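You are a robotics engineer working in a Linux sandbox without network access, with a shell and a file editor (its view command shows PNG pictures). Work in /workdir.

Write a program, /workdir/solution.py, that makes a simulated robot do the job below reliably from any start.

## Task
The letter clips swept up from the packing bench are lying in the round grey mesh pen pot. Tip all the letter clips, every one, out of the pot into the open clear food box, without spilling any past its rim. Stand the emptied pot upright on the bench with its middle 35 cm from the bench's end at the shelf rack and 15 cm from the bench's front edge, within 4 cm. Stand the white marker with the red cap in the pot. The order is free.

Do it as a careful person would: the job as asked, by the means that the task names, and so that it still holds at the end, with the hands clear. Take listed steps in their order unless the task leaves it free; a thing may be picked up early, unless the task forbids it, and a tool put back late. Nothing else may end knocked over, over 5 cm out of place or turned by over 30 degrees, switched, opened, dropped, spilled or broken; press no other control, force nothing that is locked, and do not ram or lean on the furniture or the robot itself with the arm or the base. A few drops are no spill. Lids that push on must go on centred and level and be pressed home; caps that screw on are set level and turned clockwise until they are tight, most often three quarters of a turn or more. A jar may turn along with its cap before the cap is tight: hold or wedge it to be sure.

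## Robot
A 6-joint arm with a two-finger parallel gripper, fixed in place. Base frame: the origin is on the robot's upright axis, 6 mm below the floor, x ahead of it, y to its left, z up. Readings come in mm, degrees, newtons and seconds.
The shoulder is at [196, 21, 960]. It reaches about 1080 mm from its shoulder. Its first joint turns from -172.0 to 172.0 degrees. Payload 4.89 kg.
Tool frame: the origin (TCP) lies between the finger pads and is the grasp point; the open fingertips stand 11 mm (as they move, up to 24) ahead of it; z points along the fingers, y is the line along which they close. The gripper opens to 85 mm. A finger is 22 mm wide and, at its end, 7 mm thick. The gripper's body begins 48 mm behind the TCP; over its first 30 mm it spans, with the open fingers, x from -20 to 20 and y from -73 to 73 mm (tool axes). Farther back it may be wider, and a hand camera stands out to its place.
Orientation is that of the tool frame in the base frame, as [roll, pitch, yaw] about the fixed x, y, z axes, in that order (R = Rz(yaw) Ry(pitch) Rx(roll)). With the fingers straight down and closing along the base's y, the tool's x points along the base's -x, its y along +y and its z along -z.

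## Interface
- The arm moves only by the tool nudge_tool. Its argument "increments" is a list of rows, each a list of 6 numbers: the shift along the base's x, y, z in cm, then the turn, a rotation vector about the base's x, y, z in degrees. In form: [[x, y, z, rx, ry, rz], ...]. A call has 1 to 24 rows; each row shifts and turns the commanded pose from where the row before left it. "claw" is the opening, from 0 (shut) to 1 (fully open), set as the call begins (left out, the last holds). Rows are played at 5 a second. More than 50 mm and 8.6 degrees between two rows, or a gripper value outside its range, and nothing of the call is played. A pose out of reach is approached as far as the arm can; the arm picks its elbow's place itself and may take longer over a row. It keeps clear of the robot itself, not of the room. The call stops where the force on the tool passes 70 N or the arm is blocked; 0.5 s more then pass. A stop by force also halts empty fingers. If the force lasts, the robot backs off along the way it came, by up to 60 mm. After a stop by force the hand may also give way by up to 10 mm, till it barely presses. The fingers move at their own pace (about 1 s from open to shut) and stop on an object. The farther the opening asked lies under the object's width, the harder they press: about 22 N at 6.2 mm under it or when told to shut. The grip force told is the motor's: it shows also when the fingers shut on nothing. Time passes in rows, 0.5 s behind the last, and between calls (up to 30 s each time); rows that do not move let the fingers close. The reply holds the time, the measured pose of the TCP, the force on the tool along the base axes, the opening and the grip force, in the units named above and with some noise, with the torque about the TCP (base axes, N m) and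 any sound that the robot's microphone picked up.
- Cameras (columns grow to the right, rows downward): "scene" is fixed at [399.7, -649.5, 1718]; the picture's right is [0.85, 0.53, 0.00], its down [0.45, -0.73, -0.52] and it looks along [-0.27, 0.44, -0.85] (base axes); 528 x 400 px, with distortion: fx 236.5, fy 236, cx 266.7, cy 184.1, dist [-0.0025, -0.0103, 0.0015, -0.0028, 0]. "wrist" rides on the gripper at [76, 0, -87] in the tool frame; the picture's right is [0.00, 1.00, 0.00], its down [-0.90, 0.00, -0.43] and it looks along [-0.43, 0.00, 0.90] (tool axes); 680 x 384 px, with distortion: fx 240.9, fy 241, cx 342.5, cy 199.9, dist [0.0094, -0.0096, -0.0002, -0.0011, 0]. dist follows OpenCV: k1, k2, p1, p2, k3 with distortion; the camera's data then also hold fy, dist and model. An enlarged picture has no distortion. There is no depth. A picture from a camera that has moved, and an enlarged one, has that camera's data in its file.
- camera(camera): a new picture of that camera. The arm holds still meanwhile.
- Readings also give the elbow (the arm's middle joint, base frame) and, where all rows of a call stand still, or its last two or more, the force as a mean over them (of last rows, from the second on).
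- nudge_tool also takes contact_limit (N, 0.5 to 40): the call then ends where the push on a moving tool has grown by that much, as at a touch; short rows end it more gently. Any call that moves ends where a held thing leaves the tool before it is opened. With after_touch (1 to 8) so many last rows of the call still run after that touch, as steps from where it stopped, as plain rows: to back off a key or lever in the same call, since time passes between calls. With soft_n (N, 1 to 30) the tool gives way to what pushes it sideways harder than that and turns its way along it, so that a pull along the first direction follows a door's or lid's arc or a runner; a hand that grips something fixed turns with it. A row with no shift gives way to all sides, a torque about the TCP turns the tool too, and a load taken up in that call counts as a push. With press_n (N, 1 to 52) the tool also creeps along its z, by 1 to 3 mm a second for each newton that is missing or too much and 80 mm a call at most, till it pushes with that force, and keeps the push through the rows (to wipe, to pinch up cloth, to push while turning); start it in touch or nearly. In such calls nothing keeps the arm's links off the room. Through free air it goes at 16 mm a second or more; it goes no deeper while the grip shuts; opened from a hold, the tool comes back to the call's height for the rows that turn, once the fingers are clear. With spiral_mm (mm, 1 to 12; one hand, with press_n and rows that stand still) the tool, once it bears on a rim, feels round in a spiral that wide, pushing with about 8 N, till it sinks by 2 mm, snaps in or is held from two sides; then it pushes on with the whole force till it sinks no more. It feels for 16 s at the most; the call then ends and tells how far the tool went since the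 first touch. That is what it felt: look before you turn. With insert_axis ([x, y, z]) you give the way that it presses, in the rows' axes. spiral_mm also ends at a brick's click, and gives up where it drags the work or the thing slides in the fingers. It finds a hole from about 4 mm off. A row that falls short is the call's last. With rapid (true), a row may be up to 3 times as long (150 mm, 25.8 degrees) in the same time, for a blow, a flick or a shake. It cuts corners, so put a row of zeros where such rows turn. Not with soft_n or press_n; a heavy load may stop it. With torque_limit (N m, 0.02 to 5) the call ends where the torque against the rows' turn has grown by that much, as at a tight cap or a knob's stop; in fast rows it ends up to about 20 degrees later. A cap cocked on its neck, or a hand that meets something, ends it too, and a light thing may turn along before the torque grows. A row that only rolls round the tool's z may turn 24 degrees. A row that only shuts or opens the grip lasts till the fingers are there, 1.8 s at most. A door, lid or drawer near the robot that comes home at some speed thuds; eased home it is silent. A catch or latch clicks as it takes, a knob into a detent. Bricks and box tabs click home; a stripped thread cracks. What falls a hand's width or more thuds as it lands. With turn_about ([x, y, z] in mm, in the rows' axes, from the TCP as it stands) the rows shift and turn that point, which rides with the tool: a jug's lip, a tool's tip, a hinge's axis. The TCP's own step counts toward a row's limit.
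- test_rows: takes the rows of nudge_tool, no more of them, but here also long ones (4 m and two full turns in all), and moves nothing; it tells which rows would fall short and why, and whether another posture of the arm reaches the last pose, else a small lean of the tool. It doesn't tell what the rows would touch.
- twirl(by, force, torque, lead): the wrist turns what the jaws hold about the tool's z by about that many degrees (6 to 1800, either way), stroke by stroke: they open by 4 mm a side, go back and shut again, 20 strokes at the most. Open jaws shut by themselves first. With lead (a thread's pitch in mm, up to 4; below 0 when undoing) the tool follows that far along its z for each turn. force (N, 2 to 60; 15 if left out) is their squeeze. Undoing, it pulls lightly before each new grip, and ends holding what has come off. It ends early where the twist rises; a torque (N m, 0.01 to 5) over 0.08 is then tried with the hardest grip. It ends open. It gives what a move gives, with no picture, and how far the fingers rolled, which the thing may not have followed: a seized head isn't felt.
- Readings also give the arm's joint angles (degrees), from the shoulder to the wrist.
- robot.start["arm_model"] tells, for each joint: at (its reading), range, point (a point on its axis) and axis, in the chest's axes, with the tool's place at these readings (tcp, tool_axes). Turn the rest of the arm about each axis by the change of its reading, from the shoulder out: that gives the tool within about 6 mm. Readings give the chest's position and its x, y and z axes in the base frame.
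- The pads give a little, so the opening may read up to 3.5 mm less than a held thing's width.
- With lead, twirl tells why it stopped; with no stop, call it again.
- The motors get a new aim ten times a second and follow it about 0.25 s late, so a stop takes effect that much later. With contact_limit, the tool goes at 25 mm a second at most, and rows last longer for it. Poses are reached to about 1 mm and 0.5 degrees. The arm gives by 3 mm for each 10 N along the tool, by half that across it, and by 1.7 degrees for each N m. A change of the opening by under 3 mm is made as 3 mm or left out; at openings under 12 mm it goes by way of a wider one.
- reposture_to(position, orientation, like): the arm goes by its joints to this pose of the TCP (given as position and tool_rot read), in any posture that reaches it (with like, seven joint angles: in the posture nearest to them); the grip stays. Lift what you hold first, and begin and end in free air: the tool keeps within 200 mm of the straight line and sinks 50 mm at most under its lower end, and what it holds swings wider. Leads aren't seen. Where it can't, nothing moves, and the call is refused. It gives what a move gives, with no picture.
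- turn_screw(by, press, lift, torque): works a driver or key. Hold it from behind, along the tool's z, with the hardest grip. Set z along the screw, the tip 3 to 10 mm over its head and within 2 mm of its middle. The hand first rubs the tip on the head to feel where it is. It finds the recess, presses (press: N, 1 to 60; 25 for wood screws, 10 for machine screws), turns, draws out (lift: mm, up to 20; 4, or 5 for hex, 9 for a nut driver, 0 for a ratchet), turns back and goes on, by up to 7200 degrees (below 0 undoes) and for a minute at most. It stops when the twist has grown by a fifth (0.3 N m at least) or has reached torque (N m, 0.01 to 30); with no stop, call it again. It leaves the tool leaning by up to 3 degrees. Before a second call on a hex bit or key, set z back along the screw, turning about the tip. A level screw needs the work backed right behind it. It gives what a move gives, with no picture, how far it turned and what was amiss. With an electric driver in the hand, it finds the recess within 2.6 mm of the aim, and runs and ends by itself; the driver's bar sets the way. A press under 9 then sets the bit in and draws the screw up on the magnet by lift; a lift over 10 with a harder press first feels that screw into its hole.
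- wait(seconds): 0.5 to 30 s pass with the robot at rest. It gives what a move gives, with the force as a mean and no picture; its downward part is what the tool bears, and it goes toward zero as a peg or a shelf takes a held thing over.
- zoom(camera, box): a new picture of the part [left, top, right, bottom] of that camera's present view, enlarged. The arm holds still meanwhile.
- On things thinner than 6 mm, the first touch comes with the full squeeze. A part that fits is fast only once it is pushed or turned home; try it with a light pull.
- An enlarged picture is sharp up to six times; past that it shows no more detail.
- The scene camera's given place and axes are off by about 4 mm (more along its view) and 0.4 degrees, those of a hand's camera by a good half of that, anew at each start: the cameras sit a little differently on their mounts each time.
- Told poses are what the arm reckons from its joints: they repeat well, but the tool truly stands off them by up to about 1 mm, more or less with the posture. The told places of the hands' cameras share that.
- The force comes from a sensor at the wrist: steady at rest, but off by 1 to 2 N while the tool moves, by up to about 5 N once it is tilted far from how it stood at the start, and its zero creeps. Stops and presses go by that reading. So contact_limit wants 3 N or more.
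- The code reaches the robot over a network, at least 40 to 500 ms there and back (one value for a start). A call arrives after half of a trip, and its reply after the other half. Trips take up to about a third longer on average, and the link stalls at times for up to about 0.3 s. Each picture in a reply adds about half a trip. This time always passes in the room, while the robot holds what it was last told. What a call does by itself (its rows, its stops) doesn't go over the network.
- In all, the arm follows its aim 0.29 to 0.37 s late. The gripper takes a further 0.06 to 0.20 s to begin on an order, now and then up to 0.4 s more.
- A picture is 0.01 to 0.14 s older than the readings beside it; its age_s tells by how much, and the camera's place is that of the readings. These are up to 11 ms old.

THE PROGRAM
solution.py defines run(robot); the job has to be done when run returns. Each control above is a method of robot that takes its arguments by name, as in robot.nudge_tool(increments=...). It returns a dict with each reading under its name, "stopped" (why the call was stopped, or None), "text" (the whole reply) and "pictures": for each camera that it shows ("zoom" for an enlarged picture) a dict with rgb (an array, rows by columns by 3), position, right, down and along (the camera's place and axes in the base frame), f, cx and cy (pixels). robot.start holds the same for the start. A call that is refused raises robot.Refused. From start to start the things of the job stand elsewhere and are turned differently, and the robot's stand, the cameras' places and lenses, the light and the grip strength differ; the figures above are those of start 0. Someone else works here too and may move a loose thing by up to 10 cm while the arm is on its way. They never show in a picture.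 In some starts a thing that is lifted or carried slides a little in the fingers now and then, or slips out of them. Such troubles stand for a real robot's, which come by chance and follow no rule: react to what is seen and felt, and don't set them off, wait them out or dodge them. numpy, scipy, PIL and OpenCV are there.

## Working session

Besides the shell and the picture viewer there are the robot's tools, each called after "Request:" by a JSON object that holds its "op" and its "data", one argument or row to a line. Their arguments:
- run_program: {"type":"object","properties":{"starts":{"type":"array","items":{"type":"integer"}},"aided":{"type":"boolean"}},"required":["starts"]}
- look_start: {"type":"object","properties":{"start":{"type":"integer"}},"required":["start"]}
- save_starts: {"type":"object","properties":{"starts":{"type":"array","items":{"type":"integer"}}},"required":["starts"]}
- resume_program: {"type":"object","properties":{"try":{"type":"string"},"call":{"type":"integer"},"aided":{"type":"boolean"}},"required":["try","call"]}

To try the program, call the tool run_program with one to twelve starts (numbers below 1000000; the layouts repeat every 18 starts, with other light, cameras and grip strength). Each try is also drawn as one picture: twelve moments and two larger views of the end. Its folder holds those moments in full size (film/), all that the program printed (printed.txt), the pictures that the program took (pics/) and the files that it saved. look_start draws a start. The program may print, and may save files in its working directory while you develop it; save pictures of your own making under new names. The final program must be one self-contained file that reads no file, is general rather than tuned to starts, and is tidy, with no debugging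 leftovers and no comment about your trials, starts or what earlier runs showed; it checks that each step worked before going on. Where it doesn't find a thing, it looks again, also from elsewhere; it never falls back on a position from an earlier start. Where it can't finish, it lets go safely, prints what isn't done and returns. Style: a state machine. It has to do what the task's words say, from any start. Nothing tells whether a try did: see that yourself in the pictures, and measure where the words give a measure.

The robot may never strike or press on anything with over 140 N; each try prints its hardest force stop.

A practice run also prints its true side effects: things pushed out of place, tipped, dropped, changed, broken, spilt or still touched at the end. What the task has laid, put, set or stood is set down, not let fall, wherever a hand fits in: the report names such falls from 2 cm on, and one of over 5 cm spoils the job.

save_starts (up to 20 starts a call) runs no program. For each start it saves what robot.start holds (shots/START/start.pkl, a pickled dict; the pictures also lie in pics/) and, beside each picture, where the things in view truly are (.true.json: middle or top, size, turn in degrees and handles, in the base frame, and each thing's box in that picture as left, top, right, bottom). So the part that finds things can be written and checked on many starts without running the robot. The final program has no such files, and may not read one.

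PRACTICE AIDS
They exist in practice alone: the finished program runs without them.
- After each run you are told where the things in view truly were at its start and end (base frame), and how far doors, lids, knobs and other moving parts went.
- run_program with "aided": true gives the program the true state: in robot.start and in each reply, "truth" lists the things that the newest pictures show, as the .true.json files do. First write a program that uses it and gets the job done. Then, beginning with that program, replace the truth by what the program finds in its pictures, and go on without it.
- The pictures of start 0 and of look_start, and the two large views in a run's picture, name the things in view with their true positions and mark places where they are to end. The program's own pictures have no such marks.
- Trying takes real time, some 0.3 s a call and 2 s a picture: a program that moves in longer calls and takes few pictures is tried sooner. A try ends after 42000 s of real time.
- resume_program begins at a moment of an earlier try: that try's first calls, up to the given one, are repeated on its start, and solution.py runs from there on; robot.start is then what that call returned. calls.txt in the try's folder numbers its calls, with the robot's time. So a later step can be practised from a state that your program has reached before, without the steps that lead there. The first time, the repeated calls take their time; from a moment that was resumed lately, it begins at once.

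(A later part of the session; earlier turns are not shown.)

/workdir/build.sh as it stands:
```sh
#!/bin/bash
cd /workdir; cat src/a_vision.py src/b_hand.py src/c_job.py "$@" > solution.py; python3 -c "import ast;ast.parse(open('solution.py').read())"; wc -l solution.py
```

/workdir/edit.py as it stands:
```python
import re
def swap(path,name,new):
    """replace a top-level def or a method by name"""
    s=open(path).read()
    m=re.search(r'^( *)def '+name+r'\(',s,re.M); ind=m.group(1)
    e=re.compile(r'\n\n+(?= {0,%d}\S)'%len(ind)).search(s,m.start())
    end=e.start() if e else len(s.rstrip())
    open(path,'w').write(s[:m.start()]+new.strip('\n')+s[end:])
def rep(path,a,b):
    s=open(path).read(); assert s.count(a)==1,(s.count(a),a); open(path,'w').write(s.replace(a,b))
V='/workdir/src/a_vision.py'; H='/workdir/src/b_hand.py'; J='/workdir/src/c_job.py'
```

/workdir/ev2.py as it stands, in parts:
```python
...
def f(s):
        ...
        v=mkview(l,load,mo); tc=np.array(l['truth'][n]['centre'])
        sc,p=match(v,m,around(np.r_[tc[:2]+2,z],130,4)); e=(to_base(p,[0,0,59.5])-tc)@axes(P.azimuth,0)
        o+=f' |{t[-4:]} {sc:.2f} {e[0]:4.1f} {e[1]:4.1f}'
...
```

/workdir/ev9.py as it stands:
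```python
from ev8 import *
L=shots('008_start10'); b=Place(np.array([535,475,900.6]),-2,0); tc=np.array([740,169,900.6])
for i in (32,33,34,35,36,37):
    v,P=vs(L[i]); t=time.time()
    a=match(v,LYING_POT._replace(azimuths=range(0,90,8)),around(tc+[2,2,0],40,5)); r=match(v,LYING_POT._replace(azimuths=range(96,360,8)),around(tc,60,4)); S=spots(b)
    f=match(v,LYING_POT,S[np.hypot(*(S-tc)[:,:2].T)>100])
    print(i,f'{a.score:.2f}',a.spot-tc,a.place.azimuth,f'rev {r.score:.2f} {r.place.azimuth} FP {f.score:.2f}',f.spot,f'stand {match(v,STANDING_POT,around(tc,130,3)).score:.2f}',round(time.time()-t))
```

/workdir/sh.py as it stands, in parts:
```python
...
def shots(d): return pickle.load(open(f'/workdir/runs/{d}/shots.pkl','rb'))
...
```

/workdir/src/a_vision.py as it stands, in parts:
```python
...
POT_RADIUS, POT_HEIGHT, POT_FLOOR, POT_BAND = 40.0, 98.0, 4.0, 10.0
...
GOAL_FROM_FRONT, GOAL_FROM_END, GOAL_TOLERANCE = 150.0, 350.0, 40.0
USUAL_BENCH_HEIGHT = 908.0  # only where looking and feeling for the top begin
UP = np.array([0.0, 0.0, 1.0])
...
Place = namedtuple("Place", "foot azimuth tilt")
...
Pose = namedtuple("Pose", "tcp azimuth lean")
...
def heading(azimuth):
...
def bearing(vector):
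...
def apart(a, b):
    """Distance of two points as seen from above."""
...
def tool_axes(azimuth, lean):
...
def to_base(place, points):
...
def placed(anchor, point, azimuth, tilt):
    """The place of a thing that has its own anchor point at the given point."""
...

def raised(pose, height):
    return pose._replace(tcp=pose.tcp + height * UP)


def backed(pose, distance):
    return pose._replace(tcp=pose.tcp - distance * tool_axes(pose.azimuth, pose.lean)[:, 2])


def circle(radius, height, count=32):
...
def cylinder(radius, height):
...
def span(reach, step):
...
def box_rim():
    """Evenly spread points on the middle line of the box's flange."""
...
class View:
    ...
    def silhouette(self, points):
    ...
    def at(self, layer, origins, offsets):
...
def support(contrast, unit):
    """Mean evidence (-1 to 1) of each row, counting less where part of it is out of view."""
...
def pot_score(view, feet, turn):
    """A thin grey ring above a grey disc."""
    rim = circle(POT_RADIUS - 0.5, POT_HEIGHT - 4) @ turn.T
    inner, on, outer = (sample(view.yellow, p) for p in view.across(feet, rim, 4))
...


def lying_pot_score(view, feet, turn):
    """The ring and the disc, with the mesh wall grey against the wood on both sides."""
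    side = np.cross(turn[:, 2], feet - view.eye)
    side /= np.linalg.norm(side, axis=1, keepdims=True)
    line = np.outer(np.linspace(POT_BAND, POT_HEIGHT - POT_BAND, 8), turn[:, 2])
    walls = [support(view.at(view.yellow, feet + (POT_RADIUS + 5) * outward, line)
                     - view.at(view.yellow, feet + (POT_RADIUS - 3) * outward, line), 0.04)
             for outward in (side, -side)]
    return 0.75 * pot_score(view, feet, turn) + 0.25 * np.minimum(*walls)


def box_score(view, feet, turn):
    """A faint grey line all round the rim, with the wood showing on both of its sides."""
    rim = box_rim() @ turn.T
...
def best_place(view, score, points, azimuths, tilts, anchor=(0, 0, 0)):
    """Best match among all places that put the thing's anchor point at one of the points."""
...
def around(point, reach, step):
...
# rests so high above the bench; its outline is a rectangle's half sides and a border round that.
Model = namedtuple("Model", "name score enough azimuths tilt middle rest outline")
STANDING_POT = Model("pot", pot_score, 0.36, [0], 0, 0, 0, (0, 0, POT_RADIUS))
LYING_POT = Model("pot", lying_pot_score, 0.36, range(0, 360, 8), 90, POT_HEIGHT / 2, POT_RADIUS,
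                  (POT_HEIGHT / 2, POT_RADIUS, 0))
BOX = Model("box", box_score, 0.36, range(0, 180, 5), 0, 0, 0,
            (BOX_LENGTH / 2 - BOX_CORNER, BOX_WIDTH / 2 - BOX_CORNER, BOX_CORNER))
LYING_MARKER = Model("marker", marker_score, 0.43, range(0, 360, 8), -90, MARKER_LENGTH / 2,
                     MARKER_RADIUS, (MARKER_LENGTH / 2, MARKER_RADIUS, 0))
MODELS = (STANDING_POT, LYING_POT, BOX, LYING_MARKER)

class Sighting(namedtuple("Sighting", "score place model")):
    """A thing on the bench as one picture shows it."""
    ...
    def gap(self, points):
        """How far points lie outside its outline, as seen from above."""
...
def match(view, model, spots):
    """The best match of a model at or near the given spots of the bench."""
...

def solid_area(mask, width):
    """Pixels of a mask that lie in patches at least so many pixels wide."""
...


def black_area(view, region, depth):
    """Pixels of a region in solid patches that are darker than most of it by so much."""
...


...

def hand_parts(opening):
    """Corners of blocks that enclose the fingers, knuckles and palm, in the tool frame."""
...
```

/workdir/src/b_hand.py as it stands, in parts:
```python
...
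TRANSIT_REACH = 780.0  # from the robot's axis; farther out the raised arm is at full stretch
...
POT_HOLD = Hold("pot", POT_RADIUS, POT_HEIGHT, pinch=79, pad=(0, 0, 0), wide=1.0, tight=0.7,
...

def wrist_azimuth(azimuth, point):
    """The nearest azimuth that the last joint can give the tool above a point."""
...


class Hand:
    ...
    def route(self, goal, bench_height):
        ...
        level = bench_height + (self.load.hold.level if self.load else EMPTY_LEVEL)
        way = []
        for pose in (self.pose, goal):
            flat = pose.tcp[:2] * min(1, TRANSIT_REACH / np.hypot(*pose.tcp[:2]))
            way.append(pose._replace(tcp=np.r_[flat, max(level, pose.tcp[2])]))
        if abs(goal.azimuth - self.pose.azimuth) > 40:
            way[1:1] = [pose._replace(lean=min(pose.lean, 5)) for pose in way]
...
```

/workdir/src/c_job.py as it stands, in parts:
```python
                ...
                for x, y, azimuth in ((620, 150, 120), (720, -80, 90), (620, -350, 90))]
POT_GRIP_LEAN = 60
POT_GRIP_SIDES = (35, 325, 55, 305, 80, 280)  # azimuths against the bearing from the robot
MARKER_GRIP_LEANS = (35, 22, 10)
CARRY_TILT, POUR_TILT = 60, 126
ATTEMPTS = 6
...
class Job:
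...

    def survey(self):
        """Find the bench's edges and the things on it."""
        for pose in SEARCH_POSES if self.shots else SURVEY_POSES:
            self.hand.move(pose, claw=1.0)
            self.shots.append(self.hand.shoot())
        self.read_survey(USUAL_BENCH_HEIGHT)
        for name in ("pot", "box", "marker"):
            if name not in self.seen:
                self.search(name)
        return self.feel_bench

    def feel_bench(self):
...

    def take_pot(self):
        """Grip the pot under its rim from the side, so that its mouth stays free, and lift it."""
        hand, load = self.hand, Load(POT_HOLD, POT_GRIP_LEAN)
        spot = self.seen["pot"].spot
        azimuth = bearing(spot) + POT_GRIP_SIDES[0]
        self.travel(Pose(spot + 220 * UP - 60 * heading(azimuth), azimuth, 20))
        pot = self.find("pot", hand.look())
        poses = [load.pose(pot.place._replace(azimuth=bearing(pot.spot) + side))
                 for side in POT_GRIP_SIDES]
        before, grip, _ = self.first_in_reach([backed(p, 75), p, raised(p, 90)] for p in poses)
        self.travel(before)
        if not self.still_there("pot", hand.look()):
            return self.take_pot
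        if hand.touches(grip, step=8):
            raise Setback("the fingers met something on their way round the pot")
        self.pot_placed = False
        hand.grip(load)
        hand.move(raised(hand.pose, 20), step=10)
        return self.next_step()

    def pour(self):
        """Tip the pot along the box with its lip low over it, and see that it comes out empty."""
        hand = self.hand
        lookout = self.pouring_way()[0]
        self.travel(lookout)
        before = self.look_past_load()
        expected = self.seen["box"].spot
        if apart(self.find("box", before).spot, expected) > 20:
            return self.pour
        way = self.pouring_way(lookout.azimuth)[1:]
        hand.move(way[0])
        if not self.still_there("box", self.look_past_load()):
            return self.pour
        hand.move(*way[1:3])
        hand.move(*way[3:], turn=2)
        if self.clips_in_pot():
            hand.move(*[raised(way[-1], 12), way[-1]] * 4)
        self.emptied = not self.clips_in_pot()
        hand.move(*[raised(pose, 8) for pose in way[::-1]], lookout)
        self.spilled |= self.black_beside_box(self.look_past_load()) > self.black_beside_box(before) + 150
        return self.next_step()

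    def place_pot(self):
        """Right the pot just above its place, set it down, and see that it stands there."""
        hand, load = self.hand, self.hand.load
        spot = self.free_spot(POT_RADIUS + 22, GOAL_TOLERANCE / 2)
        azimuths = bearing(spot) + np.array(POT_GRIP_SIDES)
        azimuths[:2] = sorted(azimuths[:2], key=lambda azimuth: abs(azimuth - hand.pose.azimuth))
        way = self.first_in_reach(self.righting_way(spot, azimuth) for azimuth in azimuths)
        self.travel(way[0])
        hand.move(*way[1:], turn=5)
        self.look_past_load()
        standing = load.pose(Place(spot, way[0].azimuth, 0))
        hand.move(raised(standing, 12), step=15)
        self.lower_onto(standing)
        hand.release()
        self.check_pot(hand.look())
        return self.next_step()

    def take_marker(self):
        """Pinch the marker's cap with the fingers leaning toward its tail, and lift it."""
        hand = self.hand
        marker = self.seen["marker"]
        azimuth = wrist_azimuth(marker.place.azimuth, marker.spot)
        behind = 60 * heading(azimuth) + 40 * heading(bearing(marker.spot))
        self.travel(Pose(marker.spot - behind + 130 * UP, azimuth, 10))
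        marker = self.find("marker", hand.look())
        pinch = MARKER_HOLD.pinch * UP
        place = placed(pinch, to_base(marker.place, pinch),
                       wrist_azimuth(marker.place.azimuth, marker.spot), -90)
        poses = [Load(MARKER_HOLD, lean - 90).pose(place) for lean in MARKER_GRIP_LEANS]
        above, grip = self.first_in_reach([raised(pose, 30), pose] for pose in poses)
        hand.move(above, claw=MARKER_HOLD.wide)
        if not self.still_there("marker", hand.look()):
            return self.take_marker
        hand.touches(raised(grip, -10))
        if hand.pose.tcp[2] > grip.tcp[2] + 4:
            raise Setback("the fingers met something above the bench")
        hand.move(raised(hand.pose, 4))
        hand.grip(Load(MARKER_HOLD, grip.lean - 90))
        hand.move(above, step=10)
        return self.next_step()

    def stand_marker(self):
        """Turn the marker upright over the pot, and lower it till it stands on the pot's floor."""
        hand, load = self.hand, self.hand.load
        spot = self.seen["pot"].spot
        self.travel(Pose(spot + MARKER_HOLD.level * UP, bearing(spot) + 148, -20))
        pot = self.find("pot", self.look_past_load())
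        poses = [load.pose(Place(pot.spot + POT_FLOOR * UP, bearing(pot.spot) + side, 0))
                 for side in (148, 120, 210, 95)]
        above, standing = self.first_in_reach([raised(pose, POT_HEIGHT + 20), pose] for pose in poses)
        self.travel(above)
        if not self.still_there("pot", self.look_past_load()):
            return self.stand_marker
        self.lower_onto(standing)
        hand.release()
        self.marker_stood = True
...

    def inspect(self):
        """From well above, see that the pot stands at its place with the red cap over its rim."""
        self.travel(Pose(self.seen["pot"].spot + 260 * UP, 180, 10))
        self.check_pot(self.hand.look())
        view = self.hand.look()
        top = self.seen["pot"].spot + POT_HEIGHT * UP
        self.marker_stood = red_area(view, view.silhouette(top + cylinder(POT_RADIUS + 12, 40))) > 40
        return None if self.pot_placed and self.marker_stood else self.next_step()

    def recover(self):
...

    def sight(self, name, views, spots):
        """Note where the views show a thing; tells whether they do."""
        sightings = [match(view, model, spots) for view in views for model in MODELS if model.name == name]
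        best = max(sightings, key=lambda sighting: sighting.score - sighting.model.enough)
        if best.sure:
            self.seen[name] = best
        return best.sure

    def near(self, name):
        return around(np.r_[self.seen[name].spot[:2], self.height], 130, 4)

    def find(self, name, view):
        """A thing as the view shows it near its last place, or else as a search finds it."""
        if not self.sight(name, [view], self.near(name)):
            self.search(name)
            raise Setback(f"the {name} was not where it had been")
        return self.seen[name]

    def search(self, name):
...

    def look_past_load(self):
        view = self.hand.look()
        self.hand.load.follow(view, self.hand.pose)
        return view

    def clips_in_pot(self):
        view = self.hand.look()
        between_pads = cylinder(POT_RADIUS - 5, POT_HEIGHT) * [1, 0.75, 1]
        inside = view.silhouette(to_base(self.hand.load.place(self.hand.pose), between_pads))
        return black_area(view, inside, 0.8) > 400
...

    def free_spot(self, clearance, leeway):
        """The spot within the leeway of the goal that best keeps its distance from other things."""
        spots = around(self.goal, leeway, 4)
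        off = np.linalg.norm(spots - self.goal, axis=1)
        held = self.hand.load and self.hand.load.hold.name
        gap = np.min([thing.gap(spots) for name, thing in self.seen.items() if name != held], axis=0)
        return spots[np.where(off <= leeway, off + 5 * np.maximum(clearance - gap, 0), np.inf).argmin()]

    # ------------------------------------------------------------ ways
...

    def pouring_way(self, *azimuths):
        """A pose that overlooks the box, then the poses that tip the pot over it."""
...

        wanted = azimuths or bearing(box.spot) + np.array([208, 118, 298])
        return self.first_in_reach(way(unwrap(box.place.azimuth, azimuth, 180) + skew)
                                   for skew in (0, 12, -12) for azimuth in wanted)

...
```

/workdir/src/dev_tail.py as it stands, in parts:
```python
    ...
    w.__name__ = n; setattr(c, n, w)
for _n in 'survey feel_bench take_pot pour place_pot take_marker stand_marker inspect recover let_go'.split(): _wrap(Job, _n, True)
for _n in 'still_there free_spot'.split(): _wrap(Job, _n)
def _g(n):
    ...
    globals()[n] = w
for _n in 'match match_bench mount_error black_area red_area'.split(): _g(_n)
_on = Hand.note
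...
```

```bash
cd /workdir && python3 - <<'E'
from edit import *
swap(V,'lying_pot_score','''
def lying_pot_score(view, feet, turn):
    """The ring and the disc, joined by mesh that is greyer than the wood but less so than they are."""
    side = np.cross(turn[:, 2], feet - view.eye)
    side /= np.linalg.norm(side, axis=1, keepdims=True)
    line = np.outer(np.linspace(2 * POT_BAND, POT_HEIGHT - 2 * POT_BAND, 8), turn[:, 2])
    bands = np.outer([POT_BAND / 2, POT_HEIGHT - POT_BAND / 2] * 4, turn[:, 2]) + POT_RADIUS * UP
    steps = [view.at(view.yellow, feet + (POT_RADIUS + 5) * outward, line)
             - view.at(view.yellow, feet + (POT_RADIUS - 3) * outward, line) for outward in (side, -side)]
    steps.append(view.at(view.yellow, feet, line) - view.at(view.yellow, feet, bands))
    mesh = np.min([support(step, 0.04) for step in steps], axis=0)
    return 0.7 * pot_score(view, feet, turn) + 0.3 * mesh
''')
E
sed -i 's/sc,p=match(v/sc,p,_=match(v/' ev2.py ev1.py; python3 ev9.py; python3 ev2.py | cut -c20-125
```

```text
32 0.47 [ 1.4 -0.4  0. ] 41.0 rev 0.32 220.8 FP 0.20 [ 861.6 -567.9  900.6] stand 0.13 4
33 0.50 [ 0.4 -0.4  0. ] 41.4 rev 0.32 221.6 FP 0.25 [ 905.7 -538.3  900.6] stand 0.20 3
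34 0.40 [1.4 0.  0. ] 43.0 rev 0.29 222.2 FP 0.29 [ 901.5 -424.4  900.6] stand 0.17 4
35 0.00 [-48.2 -48.2   0. ] -10.2 rev 0.00 85.8 FP 0.20 [ 970.8 -449.1  900.6] stand 0.00 4
36 0.10 [14.6  3.4  0. ] 29.8 rev 0.10 233.6 FP 0.15 [862.7  43.2 900.6] stand 0.11 4
37 0.42 [-1.  1.  0.] 42.0 rev 0.25 220.8 FP 0.16 [883.3 247.7 900.6] stand 0.16 3
op 0.72 -0.5  0.9 |rasp 0.69  2.3  0.7 |ased 0.71  2.8  0.1 |rpot 0.38 -5.0  0.3 |inal 0.49 -1.6  1.0 |xfa
|ttop 0.76 -1.2 -1.3 |rasp 0.63  1.2 -1.6 |ased 0.72  3.2 -1.2 |rpot 0.39 -3.3  2.0 |inal 0.51 -0.0  1.4 |
|ttop 0.76 -0.0 -1.0 |rasp 0.63  2.4 -0.6 |ased 0.71  2.7 -0.9 |rpot 0.35 -1.0  1.1 |inal 0.53  0.0  1.6 |
op 0.65 -1.0  0.6 |rasp 0.70  1.4  0.5 |ased 0.71  2.8 -0.2 |rpot 0.39 -2.6  1.2 |inal 0.45  1.0  1.4 |xfa
|ttop 0.76  0.6 -0.6 |rasp 0.72  2.0 -0.5 |ased 0.73  1.7 -0.2 |rpot 0.37 -0.8 -0.7 |inal 0.55  1.4 -0.4 |
|ttop 0.72 -0.5 -0.2 |rasp 0.69  2.1 -0.2 |ased 0.72  3.0 -0.5 |rpot 0.39 -5.9 -0.7 |inal 0.50 -1.6  0.4 |
|ttop 0.63 -0.0 -0.4 |rasp 0.68  1.6 -0.1 |ased 0.73  2.5 -0.5 |rpot 0.37 -1.9  1.0 |inal 0.49  0.4  1.6 |
|ttop 0.76  0.4  0.6 |rasp 0.71  2.4  0.3 |ased 0.72  2.8  0.0 |rpot 0.38 -2.1 -0.1 |inal 0.50  0.4  0.4 |
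op 0.77  0.6  1.5 |rasp 0.66  3.5  0.8 |ased 0.73  3.0  0.4 |rpot 0.39 -3.0  0.6 |inal 0.52 -0.6  1.0 |xfa
|ttop 0.72  1.1  0.2 |rasp 0.71  2.7  0.0 |ased 0.72  3.0  0.4 |rpot 0.37 -1.7  0.0 |inal 0.49 -0.4 -0.0 |
 |ttop 0.56  0.4  1.0 |rasp 0.64  0.6  0.4 |ased 0.10 77.8 119.7 |rpot 0.07 -123.8 24.7 |inal 0.08 90.3 -9
 |ttop 0.73 -0.4 -0.6 |rasp 0.70  2.0 -0.4 |ased 0.72  2.0 -0.7 |rpot 0.37 -2.6 -0.3 |inal 0.48  0.0  0.6 
 |ttop 0.73  1.0 -0.5 |rasp 0.64  2.9 -0.7 |ased 0.69  2.5  0.7 |rpot 0.36 -3.2 -0.1 |inal 0.48  0.0  0.0 
```

```bash
cd /workdir && python3 - <<'E'
from edit import *
rep(V,"rim = circle(POT_RADIUS - 0.5, POT_HEIGHT - 4) @ turn.T","rim = circle(POT_RADIUS - 0.7, POT_HEIGHT - 2.5) @ turn.T")
rep(V,'LYING_POT = Model("pot", lying_pot_score, 0.36,','LYING_POT = Model("pot", lying_pot_score, 0.34,')
s=open(V).read()
a=s.index("def black_area"); b=s.index("def hand_parts")
s=s[:a]+'''def shows_clips_in_pot(view, pot):
    """Whether a broad patch inside the upturned pot is much darker than its rim or its floor."""
    rim = np.nanmedian(view.at(view.light, np.zeros(3), to_base(pot, circle(POT_RADIUS - 2, POT_HEIGHT - 2))))
    floor = np.nanmedian(view.light[view.silhouette(to_base(pot, circle(POT_RADIUS - 10, POT_FLOOR)))])
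    between_pads = view.silhouette(to_base(pot, cylinder(POT_RADIUS - 5, POT_HEIGHT) * [1, 0.75, 1]))
    return solid_area(between_pads & (view.light < max(rim - 1.1, floor - 0.5)), 15) > 0


def black_beside_box(view, box):
    """Pixels in black patches on the bench round the box."""
    walls = view.silhouette(to_base(box, np.r_[box_rim(), box_rim() * [1, 1, 0]]))
    beside = view.silhouette(to_base(box, circle(160, 0))) & ~walls
    return solid_area(beside & (view.light < np.nanmedian(view.light[beside]) - 1.0), 7)


def shows_cap_over_pot(view, pot):
    mouth = view.silhouette(to_base(pot, cylinder(POT_RADIUS + 12, 40) + POT_HEIGHT * UP))
    return solid_area(mouth & (view.red > np.nanmedian(view.red[mouth]) + 0.5), 3) > 40


'''+s[b:]
open(V,'w').write(s)

s=open(J).read()
a=s.index("    def clips_in_pot"); b=s.index("    def free_spot")
s=s[:a]+'''    def clips_in_pot(self):
        return shows_clips_in_pot(self.hand.look(), self.hand.load.place(self.hand.pose))

'''+s[b:]
open(J,'w').write(s)
swap(J,'free_spot','''
    def free_spot(self, clearance, leeway):
        """The spot within the leeway of the goal that best keeps its distance from other things."""
        spots = around(self.goal, leeway, 4)
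        off = np.linalg.norm(spots - self.goal, axis=1)
        crowding = sum(np.maximum(clearance - thing.gap(spots), 0) for thing in self.seen.values())
        return spots[np.where(off <= leeway, off + 5 * crowding, np.inf).argmin()]
''')
swap(J,'survey','''
    def survey(self):
        """Find the bench's edges and the things on it; a second round looks from elsewhere."""
        for pose in SEARCH_POSES if self.shots else SURVEY_POSES:
            self.travel(pose)
            self.shots.append(self.hand.shoot())
        self.read_survey(USUAL_BENCH_HEIGHT)
        for name in MODELS:
            self.known(name)
        return self.feel_bench
''')
rep(V,"MODELS = (STANDING_POT, LYING_POT, BOX, LYING_MARKER)",'MODELS = {"pot": (STANDING_POT, LYING_POT), "box": (BOX,), "marker": (LYING_MARKER,)}')
s=open(V).read()
s=s.replace('"name score enough azimuths','"score enough azimuths').replace('Model("pot", ','Model(').replace('Model("box", ','Model(').replace('Model("marker", ','Model(')
open(V,'w').write(s)
rep(J,'''        for name in ("pot", "box", "marker"):
            self.sight''','''        for name in MODELS:
            self.sight''')
swap(J,'sight','''
    def sight(self, name, views, spots):
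        """Note where the views show a thing; tells whether they do."""
        for model in MODELS[name]:
            best = max((match(view, model, spots) for view in views), key=lambda found: found.score)
            if best.score >= model.enough:
                self.seen[name] = best
                return True
        return False
''')
swap(J,'find','''
    def find(self, name, view):
        """A thing as the view shows it near its noted place."""
        if not self.sight(name, [view], self.near(self.seen.pop(name))):
            raise Setback(f"the {name} is not where it was")
        return self.seen[name]
''')
swap(J,'near','''
    def near(self, sighting):
        return around(np.r_[sighting.spot[:2], self.height], 130, 4)
''')
swap(J,'search','''
    def known(self, name):
        """A thing as last noted; one that has been lost is searched for all over the bench."""
        poses = SURVEY_POSES + SEARCH_POSES
        while name not in self.seen:
            if not poses:
                raise Impasse(f"the {name} is nowhere to be seen on the bench")
            poses.sort(key=lambda pose: -apart(pose.tcp, self.hand.pose.tcp))
            self.travel(poses.pop())
            self.sight(name, [self.look_past_load()], self.whole_bench())
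        return self.seen[name]
''')
swap(J,'still_there','''
    def confirm(self, name, view):
        """Check by a close view, which may show only part of a thing, that it has stayed put.

        Gives the small shift that fits its noted place to this view.
        """
        noted = self.seen[name]
        _, place, model = noted
        score, fitted = best_place(view, model.score, around(place.foot, 3, 0.5),
                                   place.azimuth + span(2, 1), [place.tilt])
        if score < max(0.7 * model.enough, match(view, model, self.near(noted)).score - 0.08):
            self.find(name, view)
            raise Setback(f"the {name} has moved")
        return fitted.foot - place.foot
''')
swap(J,'look_past_load','''
    def look_past_load(self):
        view = self.hand.look()
        if self.hand.load:
            self.hand.load.follow(view, self.hand.pose)
        return view
''')
swap(J,'take_pot','''
    def take_pot(self):
        """Grip the pot under its rim from the side, so that its mouth stays free, and lift it."""
        hand = self.hand
        spot = self.known("pot").spot
        azimuth = bearing(spot) + POT_GRIP_SIDES[0]
        self.travel(Pose(within_reach(spot + 220 * UP - 60 * heading(azimuth)), azimuth, 20))
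        pot = self.find("pot", hand.look())
        if pot.model is STANDING_POT:
            azimuths = bearing(pot.spot) + POT_GRIP_SIDES
        else:
            azimuths = [wrist_azimuth(pot.place.azimuth, pot.spot)]
        tcp = to_base(pot.place, POT_HOLD.pinch * UP)
        poses = [Pose(tcp, azimuth, lean - pot.place.tilt) for lean, azimuth in product(POT_GRIP_LEANS, azimuths)]
        before, grip, _ = self.first_in_reach([backed(pose, 75), pose, raised(pose, 20)] for pose in poses)
        self.travel(before)
        shift = self.confirm("pot", hand.look())
        if hand.touches(shifted(before, shift), shifted(grip, shift), step=8):
            raise Setback("the fingers met something on their way round the pot")
        self.pot_placed = False
        self.pick_up(Load(POT_HOLD, grip.lean + pot.place.tilt))
        return self.next_step()
''')
swap(J,'pour','''
    def pour(self):
        """Tip the pot along the box with its lip low over it, and see that it comes out empty."""
        hand = self.hand
        expected = self.known("box").spot
        lookout = self.pouring_way(bearing(expected) + POUR_SIDES)[0]
        self.travel(lookout)
        before = self.look_past_load()
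        box = self.find("box", before)
        if apart(box.spot, expected) > 20:
            raise Setback("the box has moved")
        way = self.pouring_way([lookout.azimuth])[1:]
        hand.move(way[0])
        self.confirm("box", self.look_past_load())
        hand.move(*way[1:3])
        hand.move(*way[3:], turn=2)
        self.emptied = not self.clips_in_pot()
        if not self.emptied:
            hand.move(*[raised(way[-1], 12), way[-1]] * 4)
            self.emptied = not self.clips_in_pot()
        hand.move(*[raised(pose, 8) for pose in way[::-1]], lookout)
        after = self.look_past_load()
        self.spilled |= black_beside_box(after, box.place) > black_beside_box(before, box.place) + 150
        return self.next_step()
''')
swap(J,'place_pot','''
    def place_pot(self):
        """Right the pot just above its place, set it down, and see that it stands there."""
        hand = self.hand
        spot = self.free_spot(POT_RADIUS + 22, GOAL_TOLERANCE / 2)
        azimuths = bearing(spot) + POT_GRIP_SIDES
        azimuths[:2] = sorted(azimuths[:2], key=lambda azimuth: abs(azimuth - hand.pose.azimuth))
        way = self.first_in_reach(self.righting_way(spot, azimuth) for azimuth in azimuths)
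        self.travel(way[0])
        hand.move(*way[1:], turn=5)
        self.look_past_load()
        place = Place(spot, way[0].azimuth, 0)
        self.set_down(place, 14)
        self.seen["pot"] = Sighting(0, place, STANDING_POT)
        self.check_pot(hand.look())
        return self.next_step()
''')
swap(J,'take_marker','''
    def take_marker(self):
        """Pinch the marker's cap with the fingers leaning toward its tail, and lift it."""
        hand = self.hand
        marker = self.known("marker")
        azimuth = wrist_azimuth(marker.place.azimuth, marker.spot)
        behind = 60 * heading(azimuth) + 40 * heading(bearing(marker.spot))
        self.travel(Pose(marker.spot - behind + 130 * UP, azimuth, 10))
        marker = self.find("marker", hand.look())
        pinch = MARKER_HOLD.pinch * UP
        place = placed(pinch, to_base(marker.place, pinch),
                       wrist_azimuth(marker.place.azimuth, marker.spot), -90)
        poses = [Load(MARKER_HOLD, lean - 90).pose(place) for lean in MARKER_GRIP_LEANS]
        above, grip = self.first_in_reach([raised(pose, 30), pose] for pose in poses)
        hand.move(above, claw=MARKER_HOLD.wide)
        grip = shifted(grip, self.confirm("marker", hand.look()))
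        hand.touches(raised(grip, 25), raised(grip, -10))
        if hand.pose.tcp[2] > grip.tcp[2] + 4:
            raise Setback("the fingers met something above the bench")
        hand.move(raised(hand.pose, 4))
        self.pick_up(Load(MARKER_HOLD, grip.lean - 90))
        return self.next_step()
''')
swap(J,'stand_marker','''
    def stand_marker(self):
        """Turn the marker upright over the pot, and lower it till it stands on the pot's floor."""
        spot = self.known("pot").spot
        self.travel(Pose(spot + MARKER_HOLD.level * UP, bearing(spot) + MARKER_STAND_SIDES[0], -20))
        spot = self.find("pot", self.look_past_load()).spot
        poses = [self.hand.load.pose(Place(spot, azimuth, 0)) for azimuth in bearing(spot) + MARKER_STAND_SIDES]
        above, _ = self.first_in_reach([raised(pose, POT_HEIGHT + 24), pose] for pose in poses)
        self.travel(above)
        self.confirm("pot", self.look_past_load())
        self.set_down(Place(spot + POT_FLOOR * UP, above.azimuth, 0), POT_HEIGHT + 15)
        self.marker_stood = True
        return self.inspect
''')
swap(J,'inspect','''
    def inspect(self):
        """From well above, see that the pot stands at its place with the red cap over its rim."""
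        self.travel(Pose(within_reach(self.known("pot").spot + 260 * UP), 180, 10))
        view = self.hand.look()
        self.check_pot(view)
        self.marker_stood = shows_cap_over_pot(view, self.seen["pot"].place)
        return None if self.pot_placed and self.marker_stood else self.next_step()
''')
swap(J,'lower_onto','''
    def pick_up(self, load):
        self.hand.grip(load)
        del self.seen[load.hold.name]
        self.hand.move(raised(self.hand.pose, 20), step=10)

    def set_down(self, place, from_height):
        """Lower the load till it bears on something, which must be at about the place's height."""
        hand = self.hand
        standing = hand.load.pose(place)
        touched = hand.touches(raised(standing, from_height), raised(standing, -20))
        if not touched or abs(hand.pose.tcp[2] - standing.tcp[2]) > 15:
            raise Setback(f"the {hand.load.hold.name} didn't come to stand where it should")
        hand.release()
''')
rep(J,'''POT_GRIP_LEAN = 60
POT_GRIP_SIDES = (35, 325, 55, 305, 80, 280)  # azimuths against the bearing from the robot
MARKER_GRIP_LEANS = (35, 22, 10)
''','''# Choices in order of preference. A side is the tool's azimuth against the bearing from the robot.
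POT_GRIP_SIDES = np.array([35, 325, 55, 305, 80, 280])
POUR_SIDES = np.array([208, 118, 298])
MARKER_STAND_SIDES = np.array([148, 120, 210, 95])
POT_GRIP_LEANS = (60, 75)
MARKER_GRIP_LEANS = (35, 22, 10)
''')
rep(V,'''def raised(pose, height):
    return pose._replace(tcp=pose.tcp + height * UP)


def backed(pose, distance):
    return pose._replace(tcp=pose.tcp - distance * tool_axes(pose.azimuth, pose.lean)[:, 2])
''','''def shifted(pose, shift):
    return pose._replace(tcp=pose.tcp + shift)


def raised(pose, height):
    return shifted(pose, height * UP)


def backed(pose, distance):
    return shifted(pose, -distance * tool_axes(pose.azimuth, pose.lean)[:, 2])
''')
rep(H,'''def wrist_azimuth''','''def within_reach(point):
    return np.r_[point[:2] * min(1, TRANSIT_REACH / np.hypot(*point[:2])), point[2]]


def wrist_azimuth''')
rep(H,'''        way = []
        for pose in (self.pose, goal):
            flat = pose.tcp[:2] * min(1, TRANSIT_REACH / np.hypot(*pose.tcp[:2]))
            way.append(pose._replace(tcp=np.r_[flat, max(level, pose.tcp[2])]))
''','''        way = [pose._replace(tcp=within_reach(np.r_[pose.tcp[:2], max(level, pose.tcp[2])]))
               for pose in (self.pose, goal)]
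''')
rep('src/dev_tail.py',"'still_there free_spot'","'confirm free_spot'")
rep('src/dev_tail.py',"black_area red_area","solid_area")
E
./build.sh src/dev_tail.py
```

```text
952 solution.py
```

Request:
{"op": "run_program", "data": {
  "starts": [10,13,14,15,16,17]
}}

```text
start 10: the program crashed; ended at 9 s after 6 calls; force stops 0; side effects: none; picture: runs/009_start10/film.png
truly, at the start (base frame, mm): pen pot middle [539.0, -391.0, 950.0], turned -145.0 degrees; food box middle [584.0, -209.0, 931.0], turned -39.0 degrees; letter clip middle [541.0, -392.0, 936.0], turned -145.0 degrees; packing bench top [917.0, -338.0, 901.0], turned -92.0 degrees; marker pen middle [896.0, -57.0, 910.0], turned -2.0 degrees; clip tail middle [538.0, -389.0, 942.0], turned to -0.0 degrees (shut 0.0, open 22.0)
truly, at the end (base frame, mm): pen pot middle [539.0, -391.0, 950.0], turned -145.0 degrees; food box middle [584.0, -209.0, 931.0], turned -39.0 degrees; letter clip middle [541.0, -392.0, 911.0], turned -145.0 degrees; letter clip middle [541.0, -392.0, 924.0], turned -145.0 degrees; letter clip middle [541.0, -392.0, 936.0], turned -145.0 degrees; packing bench top [917.0, -338.0, 901.0], turned -92.0 degrees; marker pen middle [896.0, -57.0, 910.0], turned -2.0 degrees
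truly, parts that move: clip tail turns from 0 (shut) to 22 (open) degrees: -0 at the start, -0 to -0 on the way, -0 at the end
Traceback (most recent call last):
  File "solution.py", line 904, in run
    Job(robot).run()
    ~~~~~~~~~~~~~~^^
  File "solution.py", line 586, in run
    state = state()
  File "solution.py", line 924, in w
    r = o(s, *a, **k)
  File "solution.py", line 618, in survey
    self.read_survey(USUAL_BENCH_HEIGHT)
    ~~~~~~~~~~~~~~~~^^^^^^^^^^^^^^^^^^^^
  File "solution.py", line 782, in read_survey
    self.sight(name, views, self.whole_bench())
    ~~~~~~~~~~^^^^^^^^^^^^^^^^^^^^^^^^^^^^^^^^^
  File "solution.py", line 787, in sight
    best = max((match(view, model, spots) for view in views), key=lambda found: found.score)
  File "solution.py", line 787, in <genexpr>
    best = max((match(view, model, spots) for view in views), key=lambda found: found.score)
                ~~~~~^^^^^^^^^^^^^^^^^^^^
  File "solution.py", line 933, in w
    r = o(*a, **k); _p('    ', n, _fmt(r)); return r
                                  ~~~~^^^
  File "solution.py", line 913, in _fmt
    if isinstance(x, Sighting): return f'{x.model.name}/{x.model.tilt} {x.score:.2f} {x.spot} az{x.place.azimuth:.0f}'
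                                          ^^^^^^^^^^^^
AttributeError: 'Model' object has no attribute 'name'

start 13: the program crashed; ended at 8 s after 6 calls; force stops 0; side effects: none; picture: runs/009_start13/film.png
truly, at the start (base frame, mm): pen pot middle [679.0, -460.0, 960.0], turned 36.0 degrees; food box middle [653.0, -66.0, 942.0], turned 166.0 degrees; letter clip middle [678.0, -459.0, 921.0], turned 36.0 degrees; letter clip middle [678.0, -459.0, 934.0], turned 36.0 degrees; letter clip middle [678.0, -459.0, 947.0], turned 36.0 degrees; packing bench top [921.0, -285.0, 911.0], turned -87.0 degrees; marker pen middle [875.0, -6.0, 920.0], turned 3.0 degrees; clip tail middle [681.0, -462.0, 952.0], turned to -0.0 degrees (shut 0.0, open 22.0)
truly, at the end (base frame, mm): pen pot middle [679.0, -460.0, 960.0], turned 36.0 degrees; food box middle [653.0, -66.0, 942.0], turned 166.0 degrees; letter clip middle [678.0, -459.0, 921.0], turned 36.0 degrees; letter clip middle [678.0, -459.0, 934.0], turned 36.0 degrees; letter clip middle [678.0, -459.0, 947.0], turned 36.0 degrees; packing bench top [921.0, -285.0, 911.0], turned -87.0 degrees; marker pen middle [875.0, -6.0, 920.0], turned 3.0 degrees
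truly, parts that move: clip tail turns from 0 (shut) to 22 (open) degrees: -0 at the start, -0 to -0 on the way, -0 at the end
Traceback (most recent call last):
  File "solution.py", line 904, in run
    Job(robot).run()
    ~~~~~~~~~~~~~~^^
  File "solution.py", line 586, in run
    state = state()
  File "solution.py", line 924, in w
    r = o(s, *a, **k)
  File "solution.py", line 618, in survey
    self.read_survey(USUAL_BENCH_HEIGHT)
    ~~~~~~~~~~~~~~~~^^^^^^^^^^^^^^^^^^^^
  File "solution.py", line 782, in read_survey
    self.sight(name, views, self.whole_bench())
    ~~~~~~~~~~^^^^^^^^^^^^^^^^^^^^^^^^^^^^^^^^^
  File "solution.py", line 787, in sight
    best = max((match(view, model, spots) for view in views), key=lambda found: found.score)
  File "solution.py", line 787, in <genexpr>
    best = max((match(view, model, spots) for view in views), key=lambda found: found.score)
                ~~~~~^^^^^^^^^^^^^^^^^^^^
  File "solution.py", line 933, in w
    r = o(*a, **k); _p('    ', n, _fmt(r)); return r
                                  ~~~~^^^
  File "solution.py", line 913, in _fmt
    if isinstance(x, Sighting): return f'{x.model.name}/{x.model.tilt} {x.score:.2f} {x.spot} az{x.place.azimuth:.0f}'
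                                          ^^^^^^^^^^^^
AttributeError: 'Model' object has no attribute 'name'

start 14: the program crashed; ended at 10 s after 6 calls; force stops 0; side effects: none; picture: runs/009_start14/film.png
truly, at the start (base frame, mm): pen pot middle [680.0, -187.0, 958.0], turned 149.0 degrees; food box middle [598.0, -20.0, 940.0], turned -178.0 degrees; letter clip middle [679.0, -188.0, 919.0], turned 149.0 degrees; letter clip middle [679.0, -188.0, 932.0], turned 149.0 degrees; letter clip middle [679.0, -188.0, 945.0], turned 149.0 degrees; packing bench top [945.0, -275.0, 910.0], turned -89.0 degrees; marker pen middle [911.0, 5.0, 918.0], turned 1.0 degrees
truly, at the end (base frame, mm): pen pot middle [680.0, -187.0, 958.0], turned 149.0 degrees; food box middle [598.0, -20.0, 940.0], turned -178.0 degrees; letter clip middle [679.0, -188.0, 919.0], turned 149.0 degrees; letter clip middle [679.0, -188.0, 932.0], turned 149.0 degrees; letter clip middle [679.0, -188.0, 945.0], turned 149.0 degrees; packing bench top [945.0, -275.0, 910.0], turned -89.0 degrees; marker pen middle [911.0, 5.0, 918.0], turned 1.0 degrees
truly, parts that move: clip tail turns from 0 (shut) to 22 (open) degrees: -0 at the start, -0 to -0 on the way, -0 at the end
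Traceback (most recent call last):
  File "solution.py", line 904, in run
    Job(robot).run()
    ~~~~~~~~~~~~~~^^
  File "solution.py", line 586, in run
    state = state()
  File "solution.py", line 924, in w
    r = o(s, *a, **k)
  File "solution.py", line 618, in survey
    self.read_survey(USUAL_BENCH_HEIGHT)
    ~~~~~~~~~~~~~~~~^^^^^^^^^^^^^^^^^^^^
  File "solution.py", line 782, in read_survey
    self.sight(name, views, self.whole_bench())
    ~~~~~~~~~~^^^^^^^^^^^^^^^^^^^^^^^^^^^^^^^^^
  File "solution.py", line 787, in sight
    best = max((match(view, model, spots) for view in views), key=lambda found: found.score)
  File "solution.py", line 787, in <genexpr>
    best = max((match(view, model, spots) for view in views), key=lambda found: found.score)
                ~~~~~^^^^^^^^^^^^^^^^^^^^
  File "solution.py", line 933, in w
    r = o(*a, **k); _p('    ', n, _fmt(r)); return r
                                  ~~~~^^^
  File "solution.py", line 913, in _fmt
    if isinstance(x, Sighting): return f'{x.model.name}/{x.model.tilt} {x.score:.2f} {x.spot} az{x.place.azimuth:.0f}'
                                          ^^^^^^^^^^^^
AttributeError: 'Model' object has no attribute 'name'

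start 15: the program crashed; ended at 11 s after 6 calls; force stops 0; side effects: none; picture: runs/009_start15/film.png
truly, at the start (base frame, mm): pen pot middle [656.0, -497.0, 953.0], turned 83.0 degrees; food box middle [566.0, -111.0, 934.0], turned -152.0 degrees; letter clip middle [654.0, -497.0, 914.0], turned 83.0 degrees; letter clip middle [654.0, -497.0, 927.0], turned 83.0 degrees; letter clip middle [654.0, -497.0, 939.0], turned 83.0 degrees; packing bench top [872.0, -366.0, 904.0], turned -90.0 degrees; marker pen middle [844.0, -85.0, 913.0], turned 0.0 degrees
truly, at the end (base frame, mm): pen pot middle [656.0, -497.0, 953.0], turned 83.0 degrees; food box middle [566.0, -111.0, 934.0], turned -152.0 degrees; letter clip middle [654.0, -497.0, 914.0], turned 83.0 degrees; letter clip middle [654.0, -497.0, 927.0], turned 83.0 degrees; letter clip middle [654.0, -497.0, 939.0], turned 83.0 degrees; packing bench top [872.0, -366.0, 904.0], turned -90.0 degrees; marker pen middle [844.0, -85.0, 913.0], turned 0.0 degrees
truly, parts that move: clip tail turns from 0 (shut) to 22 (open) degrees: -0 at the start, -0 to -0 on the way, -0 at the end
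Traceback (most recent call last):
  File "solution.py", line 904, in run
    Job(robot).run()
    ~~~~~~~~~~~~~~^^
  File "solution.py", line 586, in run
    state = state()
  File "solution.py", line 924, in w
    r = o(s, *a, **k)
  File "solution.py", line 618, in survey
    self.read_survey(USUAL_BENCH_HEIGHT)
    ~~~~~~~~~~~~~~~~^^^^^^^^^^^^^^^^^^^^
  File "solution.py", line 782, in read_survey
    self.sight(name, views, self.whole_bench())
    ~~~~~~~~~~^^^^^^^^^^^^^^^^^^^^^^^^^^^^^^^^^
  File "solution.py", line 787, in sight
    best = max((match(view, model, spots) for view in views), key=lambda found: found.score)
  File "solution.py", line 787, in <genexpr>
    best = max((match(view, model, spots) for view in views), key=lambda found: found.score)
                ~~~~~^^^^^^^^^^^^^^^^^^^^
  File "solution.py", line 933, in w
    r = o(*a, **k); _p('    ', n, _fmt(r)); return r
                                  ~~~~^^^
  File "solution.py", line 913, in _fmt
    if isinstance(x, Sighting): return f'{x.model.name}/{x.model.tilt} {x.score:.2f} {x.spot} az{x.place.azimuth:.0f}'
                                          ^^^^^^^^^^^^
AttributeError: 'Model' object has no attribute 'name'

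start 16: the program crashed; ended at 11 s after 6 calls; force stops 0; side effects: none; picture: runs/009_start16/film.png
truly, at the start (base frame, mm): pen pot middle [612.0, -334.0, 955.0], turned 4.0 degrees; food box middle [692.0, -26.0, 936.0], turned 63.0 degrees; letter clip middle [612.0, -332.0, 916.0], turned 4.0 degrees; letter clip middle [612.0, -332.0, 929.0], turned 4.0 degrees; letter clip middle [612.0, -332.0, 941.0], turned 4.0 degrees; packing bench top [841.0, -340.0, 906.0], turned -95.0 degrees; marker pen middle [834.0, -58.0, 915.0], turned -5.0 degrees
truly, at the end (base frame, mm): pen pot middle [612.0, -334.0, 955.0], turned 4.0 degrees; food box middle [692.0, -26.0, 936.0], turned 63.0 degrees; letter clip middle [612.0, -332.0, 916.0], turned 4.0 degrees; letter clip middle [612.0, -332.0, 929.0], turned 4.0 degrees; letter clip middle [612.0, -332.0, 941.0], turned 4.0 degrees; packing bench top [841.0, -340.0, 906.0], turned -95.0 degrees; marker pen middle [834.0, -58.0, 915.0], turned -5.0 degrees
truly, parts that move: clip tail turns from 0 (shut) to 22 (open) degrees: -0 at the start, -0 to -0 on the way, -0 at the end
Traceback (most recent call last):
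  File "solution.py", line 904, in run
    Job(robot).run()
    ~~~~~~~~~~~~~~^^
  File "solution.py", line 586, in run
    state = state()
  File "solution.py", line 924, in w
    r = o(s, *a, **k)
  File "solution.py", line 618, in survey
    self.read_survey(USUAL_BENCH_HEIGHT)
    ~~~~~~~~~~~~~~~~^^^^^^^^^^^^^^^^^^^^
  File "solution.py", line 782, in read_survey
    self.sight(name, views, self.whole_bench())
    ~~~~~~~~~~^^^^^^^^^^^^^^^^^^^^^^^^^^^^^^^^^
  File "solution.py", line 787, in sight
    best = max((match(view, model, spots) for view in views), key=lambda found: found.score)
  File "solution.py", line 787, in <genexpr>
    best = max((match(view, model, spots) for view in views), key=lambda found: found.score)
                ~~~~~^^^^^^^^^^^^^^^^^^^^
  File "solution.py", line 933, in w
    r = o(*a, **k); _p('    ', n, _fmt(r)); return r
                                  ~~~~^^^
  File "solution.py", line 913, in _fmt
    if isinstance(x, Sighting): return f'{x.model.name}/{x.model.tilt} {x.score:.2f} {x.spot} az{x.place.azimuth:.0f}'
                                          ^^^^^^^^^^^^
AttributeError: 'Model' object has no attribute 'name'

start 17: the program crashed; ended at 11 s after 6 calls; force stops 0; side effects: none; picture: runs/009_start17/film.png
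truly, at the start (base frame, mm): pen pot middle [565.0, -412.0, 949.0], turned 0.0 degrees; food box middle [526.0, -163.0, 930.0], turned 179.0 degrees; letter clip middle [565.0, -410.0, 910.0], turned 0.0 degrees; letter clip middle [565.0, -410.0, 923.0], turned 0.0 degrees; letter clip middle [565.0, -410.0, 936.0], turned 0.0 degrees; packing bench top [846.0, -447.0, 900.0], turned -96.0 degrees; marker pen middle [847.0, -165.0, 909.0], turned -6.0 degrees
truly, at the end (base frame, mm): pen pot middle [565.0, -412.0, 949.0], turned 0.0 degrees; food box middle [526.0, -163.0, 930.0], turned 179.0 degrees; letter clip middle [565.0, -410.0, 910.0], turned 0.0 degrees; letter clip middle [565.0, -410.0, 923.0], turned 0.0 degrees; letter clip middle [565.0, -410.0, 936.0], turned 0.0 degrees; packing bench top [846.0, -447.0, 900.0], turned -96.0 degrees; marker pen middle [847.0, -165.0, 909.0], turned -6.0 degrees
truly, parts that move: clip tail turns from 0 (shut) to 22 (open) degrees: -0 at the start, -0 to -0 on the way, -0 at the end
Traceback (most recent call last):
  File "solution.py", line 904, in run
    Job(robot).run()
    ~~~~~~~~~~~~~~^^
  File "solution.py", line 586, in run
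    state = state()
  File "solution.py", line 924, in w
    r = o(s, *a, **k)
  File "solution.py", line 618, in survey
    self.read_survey(USUAL_BENCH_HEIGHT)
    ~~~~~~~~~~~~~~~~^^^^^^^^^^^^^^^^^^^^
  File "solution.py", line 782, in read_survey
    self.sight(name, views, self.whole_bench())
    ~~~~~~~~~~^^^^^^^^^^^^^^^^^^^^^^^^^^^^^^^^^
  File "solution.py", line 787, in sight
    best = max((match(view, model, spots) for view in views), key=lambda found: found.score)
  File "solution.py", line 787, in <genexpr>
    best = max((match(view, model, spots) for view in views), key=lambda found: found.score)
                ~~~~~^^^^^^^^^^^^^^^^^^^^
  File "solution.py", line 933, in w
    r = o(*a, **k); _p('    ', n, _fmt(r)); return r
                                  ~~~~^^^
  File "solution.py", line 913, in _fmt
    if isinstance(x, Sighting): return f'{x.model.name}/{x.model.tilt} {x.score:.2f} {x.spot} az{x.place.azimuth:.0f}'
                                          ^^^^^^^^^^^^
AttributeError: 'Model' object has no attribute 'name'
```

```bash
cd /workdir && sed -i 's/{x.model.name}\/{x.model.tilt}/{x.model.score.__name__[:-6]}/' src/dev_tail.py && ./build.sh src/dev_tail.py; cat > lg.sh <<'E'
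#!/bin/bash
# compact log without motion lines
grep -v '^  t' /workdir/runs/$1/log.txt | sed -n "/== ${2:-take_pot}/,\$p" | tr '\n' ';' | tr -s ' ' | sed 's/;==/\n==/g'; echo
E
chmod +x lg.sh; python3 -m pyflakes solution.py 2>&1 | head -3
```

```text
952 solution.py
python3.13: No module named pyflakes
```

Request:
{"op": "run_program", "data": {
  "starts": [10]
}}

```text
start 10: the program crashed; ended at 61 s after 21 calls; force stops 0; side effects: pen pot is still touched; picture: runs/010_start10/film.png
truly, at the start (base frame, mm): pen pot middle [539.0, -391.0, 950.0], turned -145.0 degrees; food box middle [584.0, -209.0, 931.0], turned -39.0 degrees; letter clip middle [541.0, -392.0, 936.0], turned -145.0 degrees; packing bench top [917.0, -338.0, 901.0], turned -92.0 degrees; marker pen middle [896.0, -57.0, 910.0], turned -2.0 degrees; clip tail middle [538.0, -389.0, 942.0], turned to -0.0 degrees (shut 0.0, open 22.0)
truly, at the end (base frame, mm): pen pot middle [540.0, -390.0, 971.0], turned -144.0 degrees; food box middle [584.0, -209.0, 931.0], turned -39.0 degrees; letter clip middle [541.0, -392.0, 931.0], turned -144.0 degrees; letter clip middle [541.0, -392.0, 944.0], turned -144.0 degrees; letter clip middle [541.0, -392.0, 957.0], turned -144.0 degrees; packing bench top [917.0, -338.0, 901.0], turned -92.0 degrees; marker pen middle [896.0, -57.0, 910.0], turned -2.0 degrees; clip tail middle [539.0, -388.0, 962.0], turned to -0.0 degrees (shut 0.0, open 22.0); taped box of rice middle [838.0, -465.0, 926.0], turned -89.0 degrees; kitchen scale tare button middle [832.0, -300.0, 920.0], slid to -0.0 (shut 0.0, open 2.0); lid middle [834.0, -615.0, 1017.0], turned -92.0 degrees; takeaway cup middle [833.0, -615.0, 957.0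], turned -92.0 degrees; kitchen scale middle [920.0, -248.0, 910.0], turned -92.0 degrees; taped box of noodles middle [968.0, -470.0, 926.0], turned -96.0 degrees; water bottle middle [829.0, -725.0, 1007.0], turned -92.0 degrees
truly, parts that move: clip tail turns from 0 (shut) to 22 (open) degrees: -0 at the start, -0 to -0 on the way, -0 at the end; top drawer slides from 0 (shut) to 475 (open) mm: 0 at the start, 0 to 0 on the way, 0 at the end; second drawer slides from 0 (shut) to 475 (open) mm: 0 at the start, 0 to 0 on the way, 0 at the end; kitchen scale tare button slides from 0 (shut) to 2 (open) mm: -0 at the start, -0 to -0 on the way, -0 at the end; clip tail turns from 0 (shut) to 22 (open) degrees: -0 at the start, -0 to -0 on the way, -0 at the end; clip tail turns from 0 (shut) to 22 (open) degrees: -0 at the start, -0 to -0 on the way, -0 at the end; clip tail turns from 0 (shut) to 22 (open) degrees: -0 at the start, -0 to -0 on the way, -0 at the end; clip tail turns from 0 (shut) to 22 (open) degrees: -0 at the start, -0 to -0 on the way, -0 at the end
Traceback (most recent call last):
  File "solution.py", line 904, in run
    Job(robot).run()
    ~~~~~~~~~~~~~~^^
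  File "solution.py", line 586, in run
    state = state()
  File "solution.py", line 924, in w
    r = o(s, *a, **k)
  File "solution.py", line 665, in pour
    lookout = self.pouring_way(bearing(expected) + POUR_SIDES)[0]
              ~~~~~~~~~~~~~~~~^^^^^^^^^^^^^^^^^^^^^^^^^^^^^^^^
  File "solution.py", line 890, in pouring_way
    return self.first_in_reach(way(unwrap(box.place.azimuth, azimuth, 180) + skew)
           ~~~~~~~~~~~~~~~~~~~^^^^^^^^^^^^^^^^^^^^^^^^^^^^^^^^^^^^^^^^^^^^^^^^^^^^
  File "solution.py", line 854, in first_in_reach
    for way in ways:
               ^^^^
  File "solution.py", line 890, in <genexpr>
    return self.first_in_reach(way(unwrap(box.place.azimuth, azimuth, 180) + skew)
                               ~~~^^^^^^^^^^^^^^^^^^^^^^^^^^^^^^^^^^^^^^^^^^^^^^^^
  File "solution.py", line 886, in way
    return [tipped(azimuth, CARRY_TILT, 70, 120)] + [
            ~~~~~~^^^^^^^^^^^^^^^^^^^^^^^^^^^^^^
  File "solution.py", line 879, in tipped
    lip = rim - back * heading(azimuth) + above * UP
                       ~~~~~~~^^^^^^^^^
  File "solution.py", line 32, in heading
    return np.array([np.cos(np.radians(azimuth)), np.sin(np.radians(azimuth)), 0.0])
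           ~~~~~~~~^^^^^^^^^^^^^^^^^^^^^^^^^^^^^^^^^^^^^^^^^^^^^^^^^^^^^^^^^^^^^^^^^
ValueError: setting an array element with a sequence. The requested array has an inhomogeneous shape after 1 dimensions. The detected shape was (3,) + inhomogeneous part.
```

```bash
cd /workdir && python3 - <<'E'
from edit import *
rep(J,'''        expected = self.known("box").spot
        lookout = self.pouring_way(bearing(expected) + POUR_SIDES)[0]
''','''        azimuths = bearing(self.known("box").spot) + POUR_SIDES
        lookout, *_ = self.pouring_way(azimuths)
''')
rep(J,'''        if apart(box.spot, expected) > 20:
            raise Setback("the box has moved")
        way = self.pouring_way([lookout.azimuth])[1:]
''','''        fitting, *way = self.pouring_way([lookout.azimuth, *azimuths])
        if apart(fitting.tcp, lookout.tcp) > 25:
            raise Setback("the box has moved")
''')
rep(J,"def pouring_way(self, *azimuths):","def pouring_way(self, azimuths):")
rep(J,'''        wanted = azimuths or bearing(box.spot) + np.array([208, 118, 298])
''','')
rep(J,"for azimuth in wanted)","for azimuth in azimuths)")
E
./build.sh src/dev_tail.py
```

```text
951 solution.py
```

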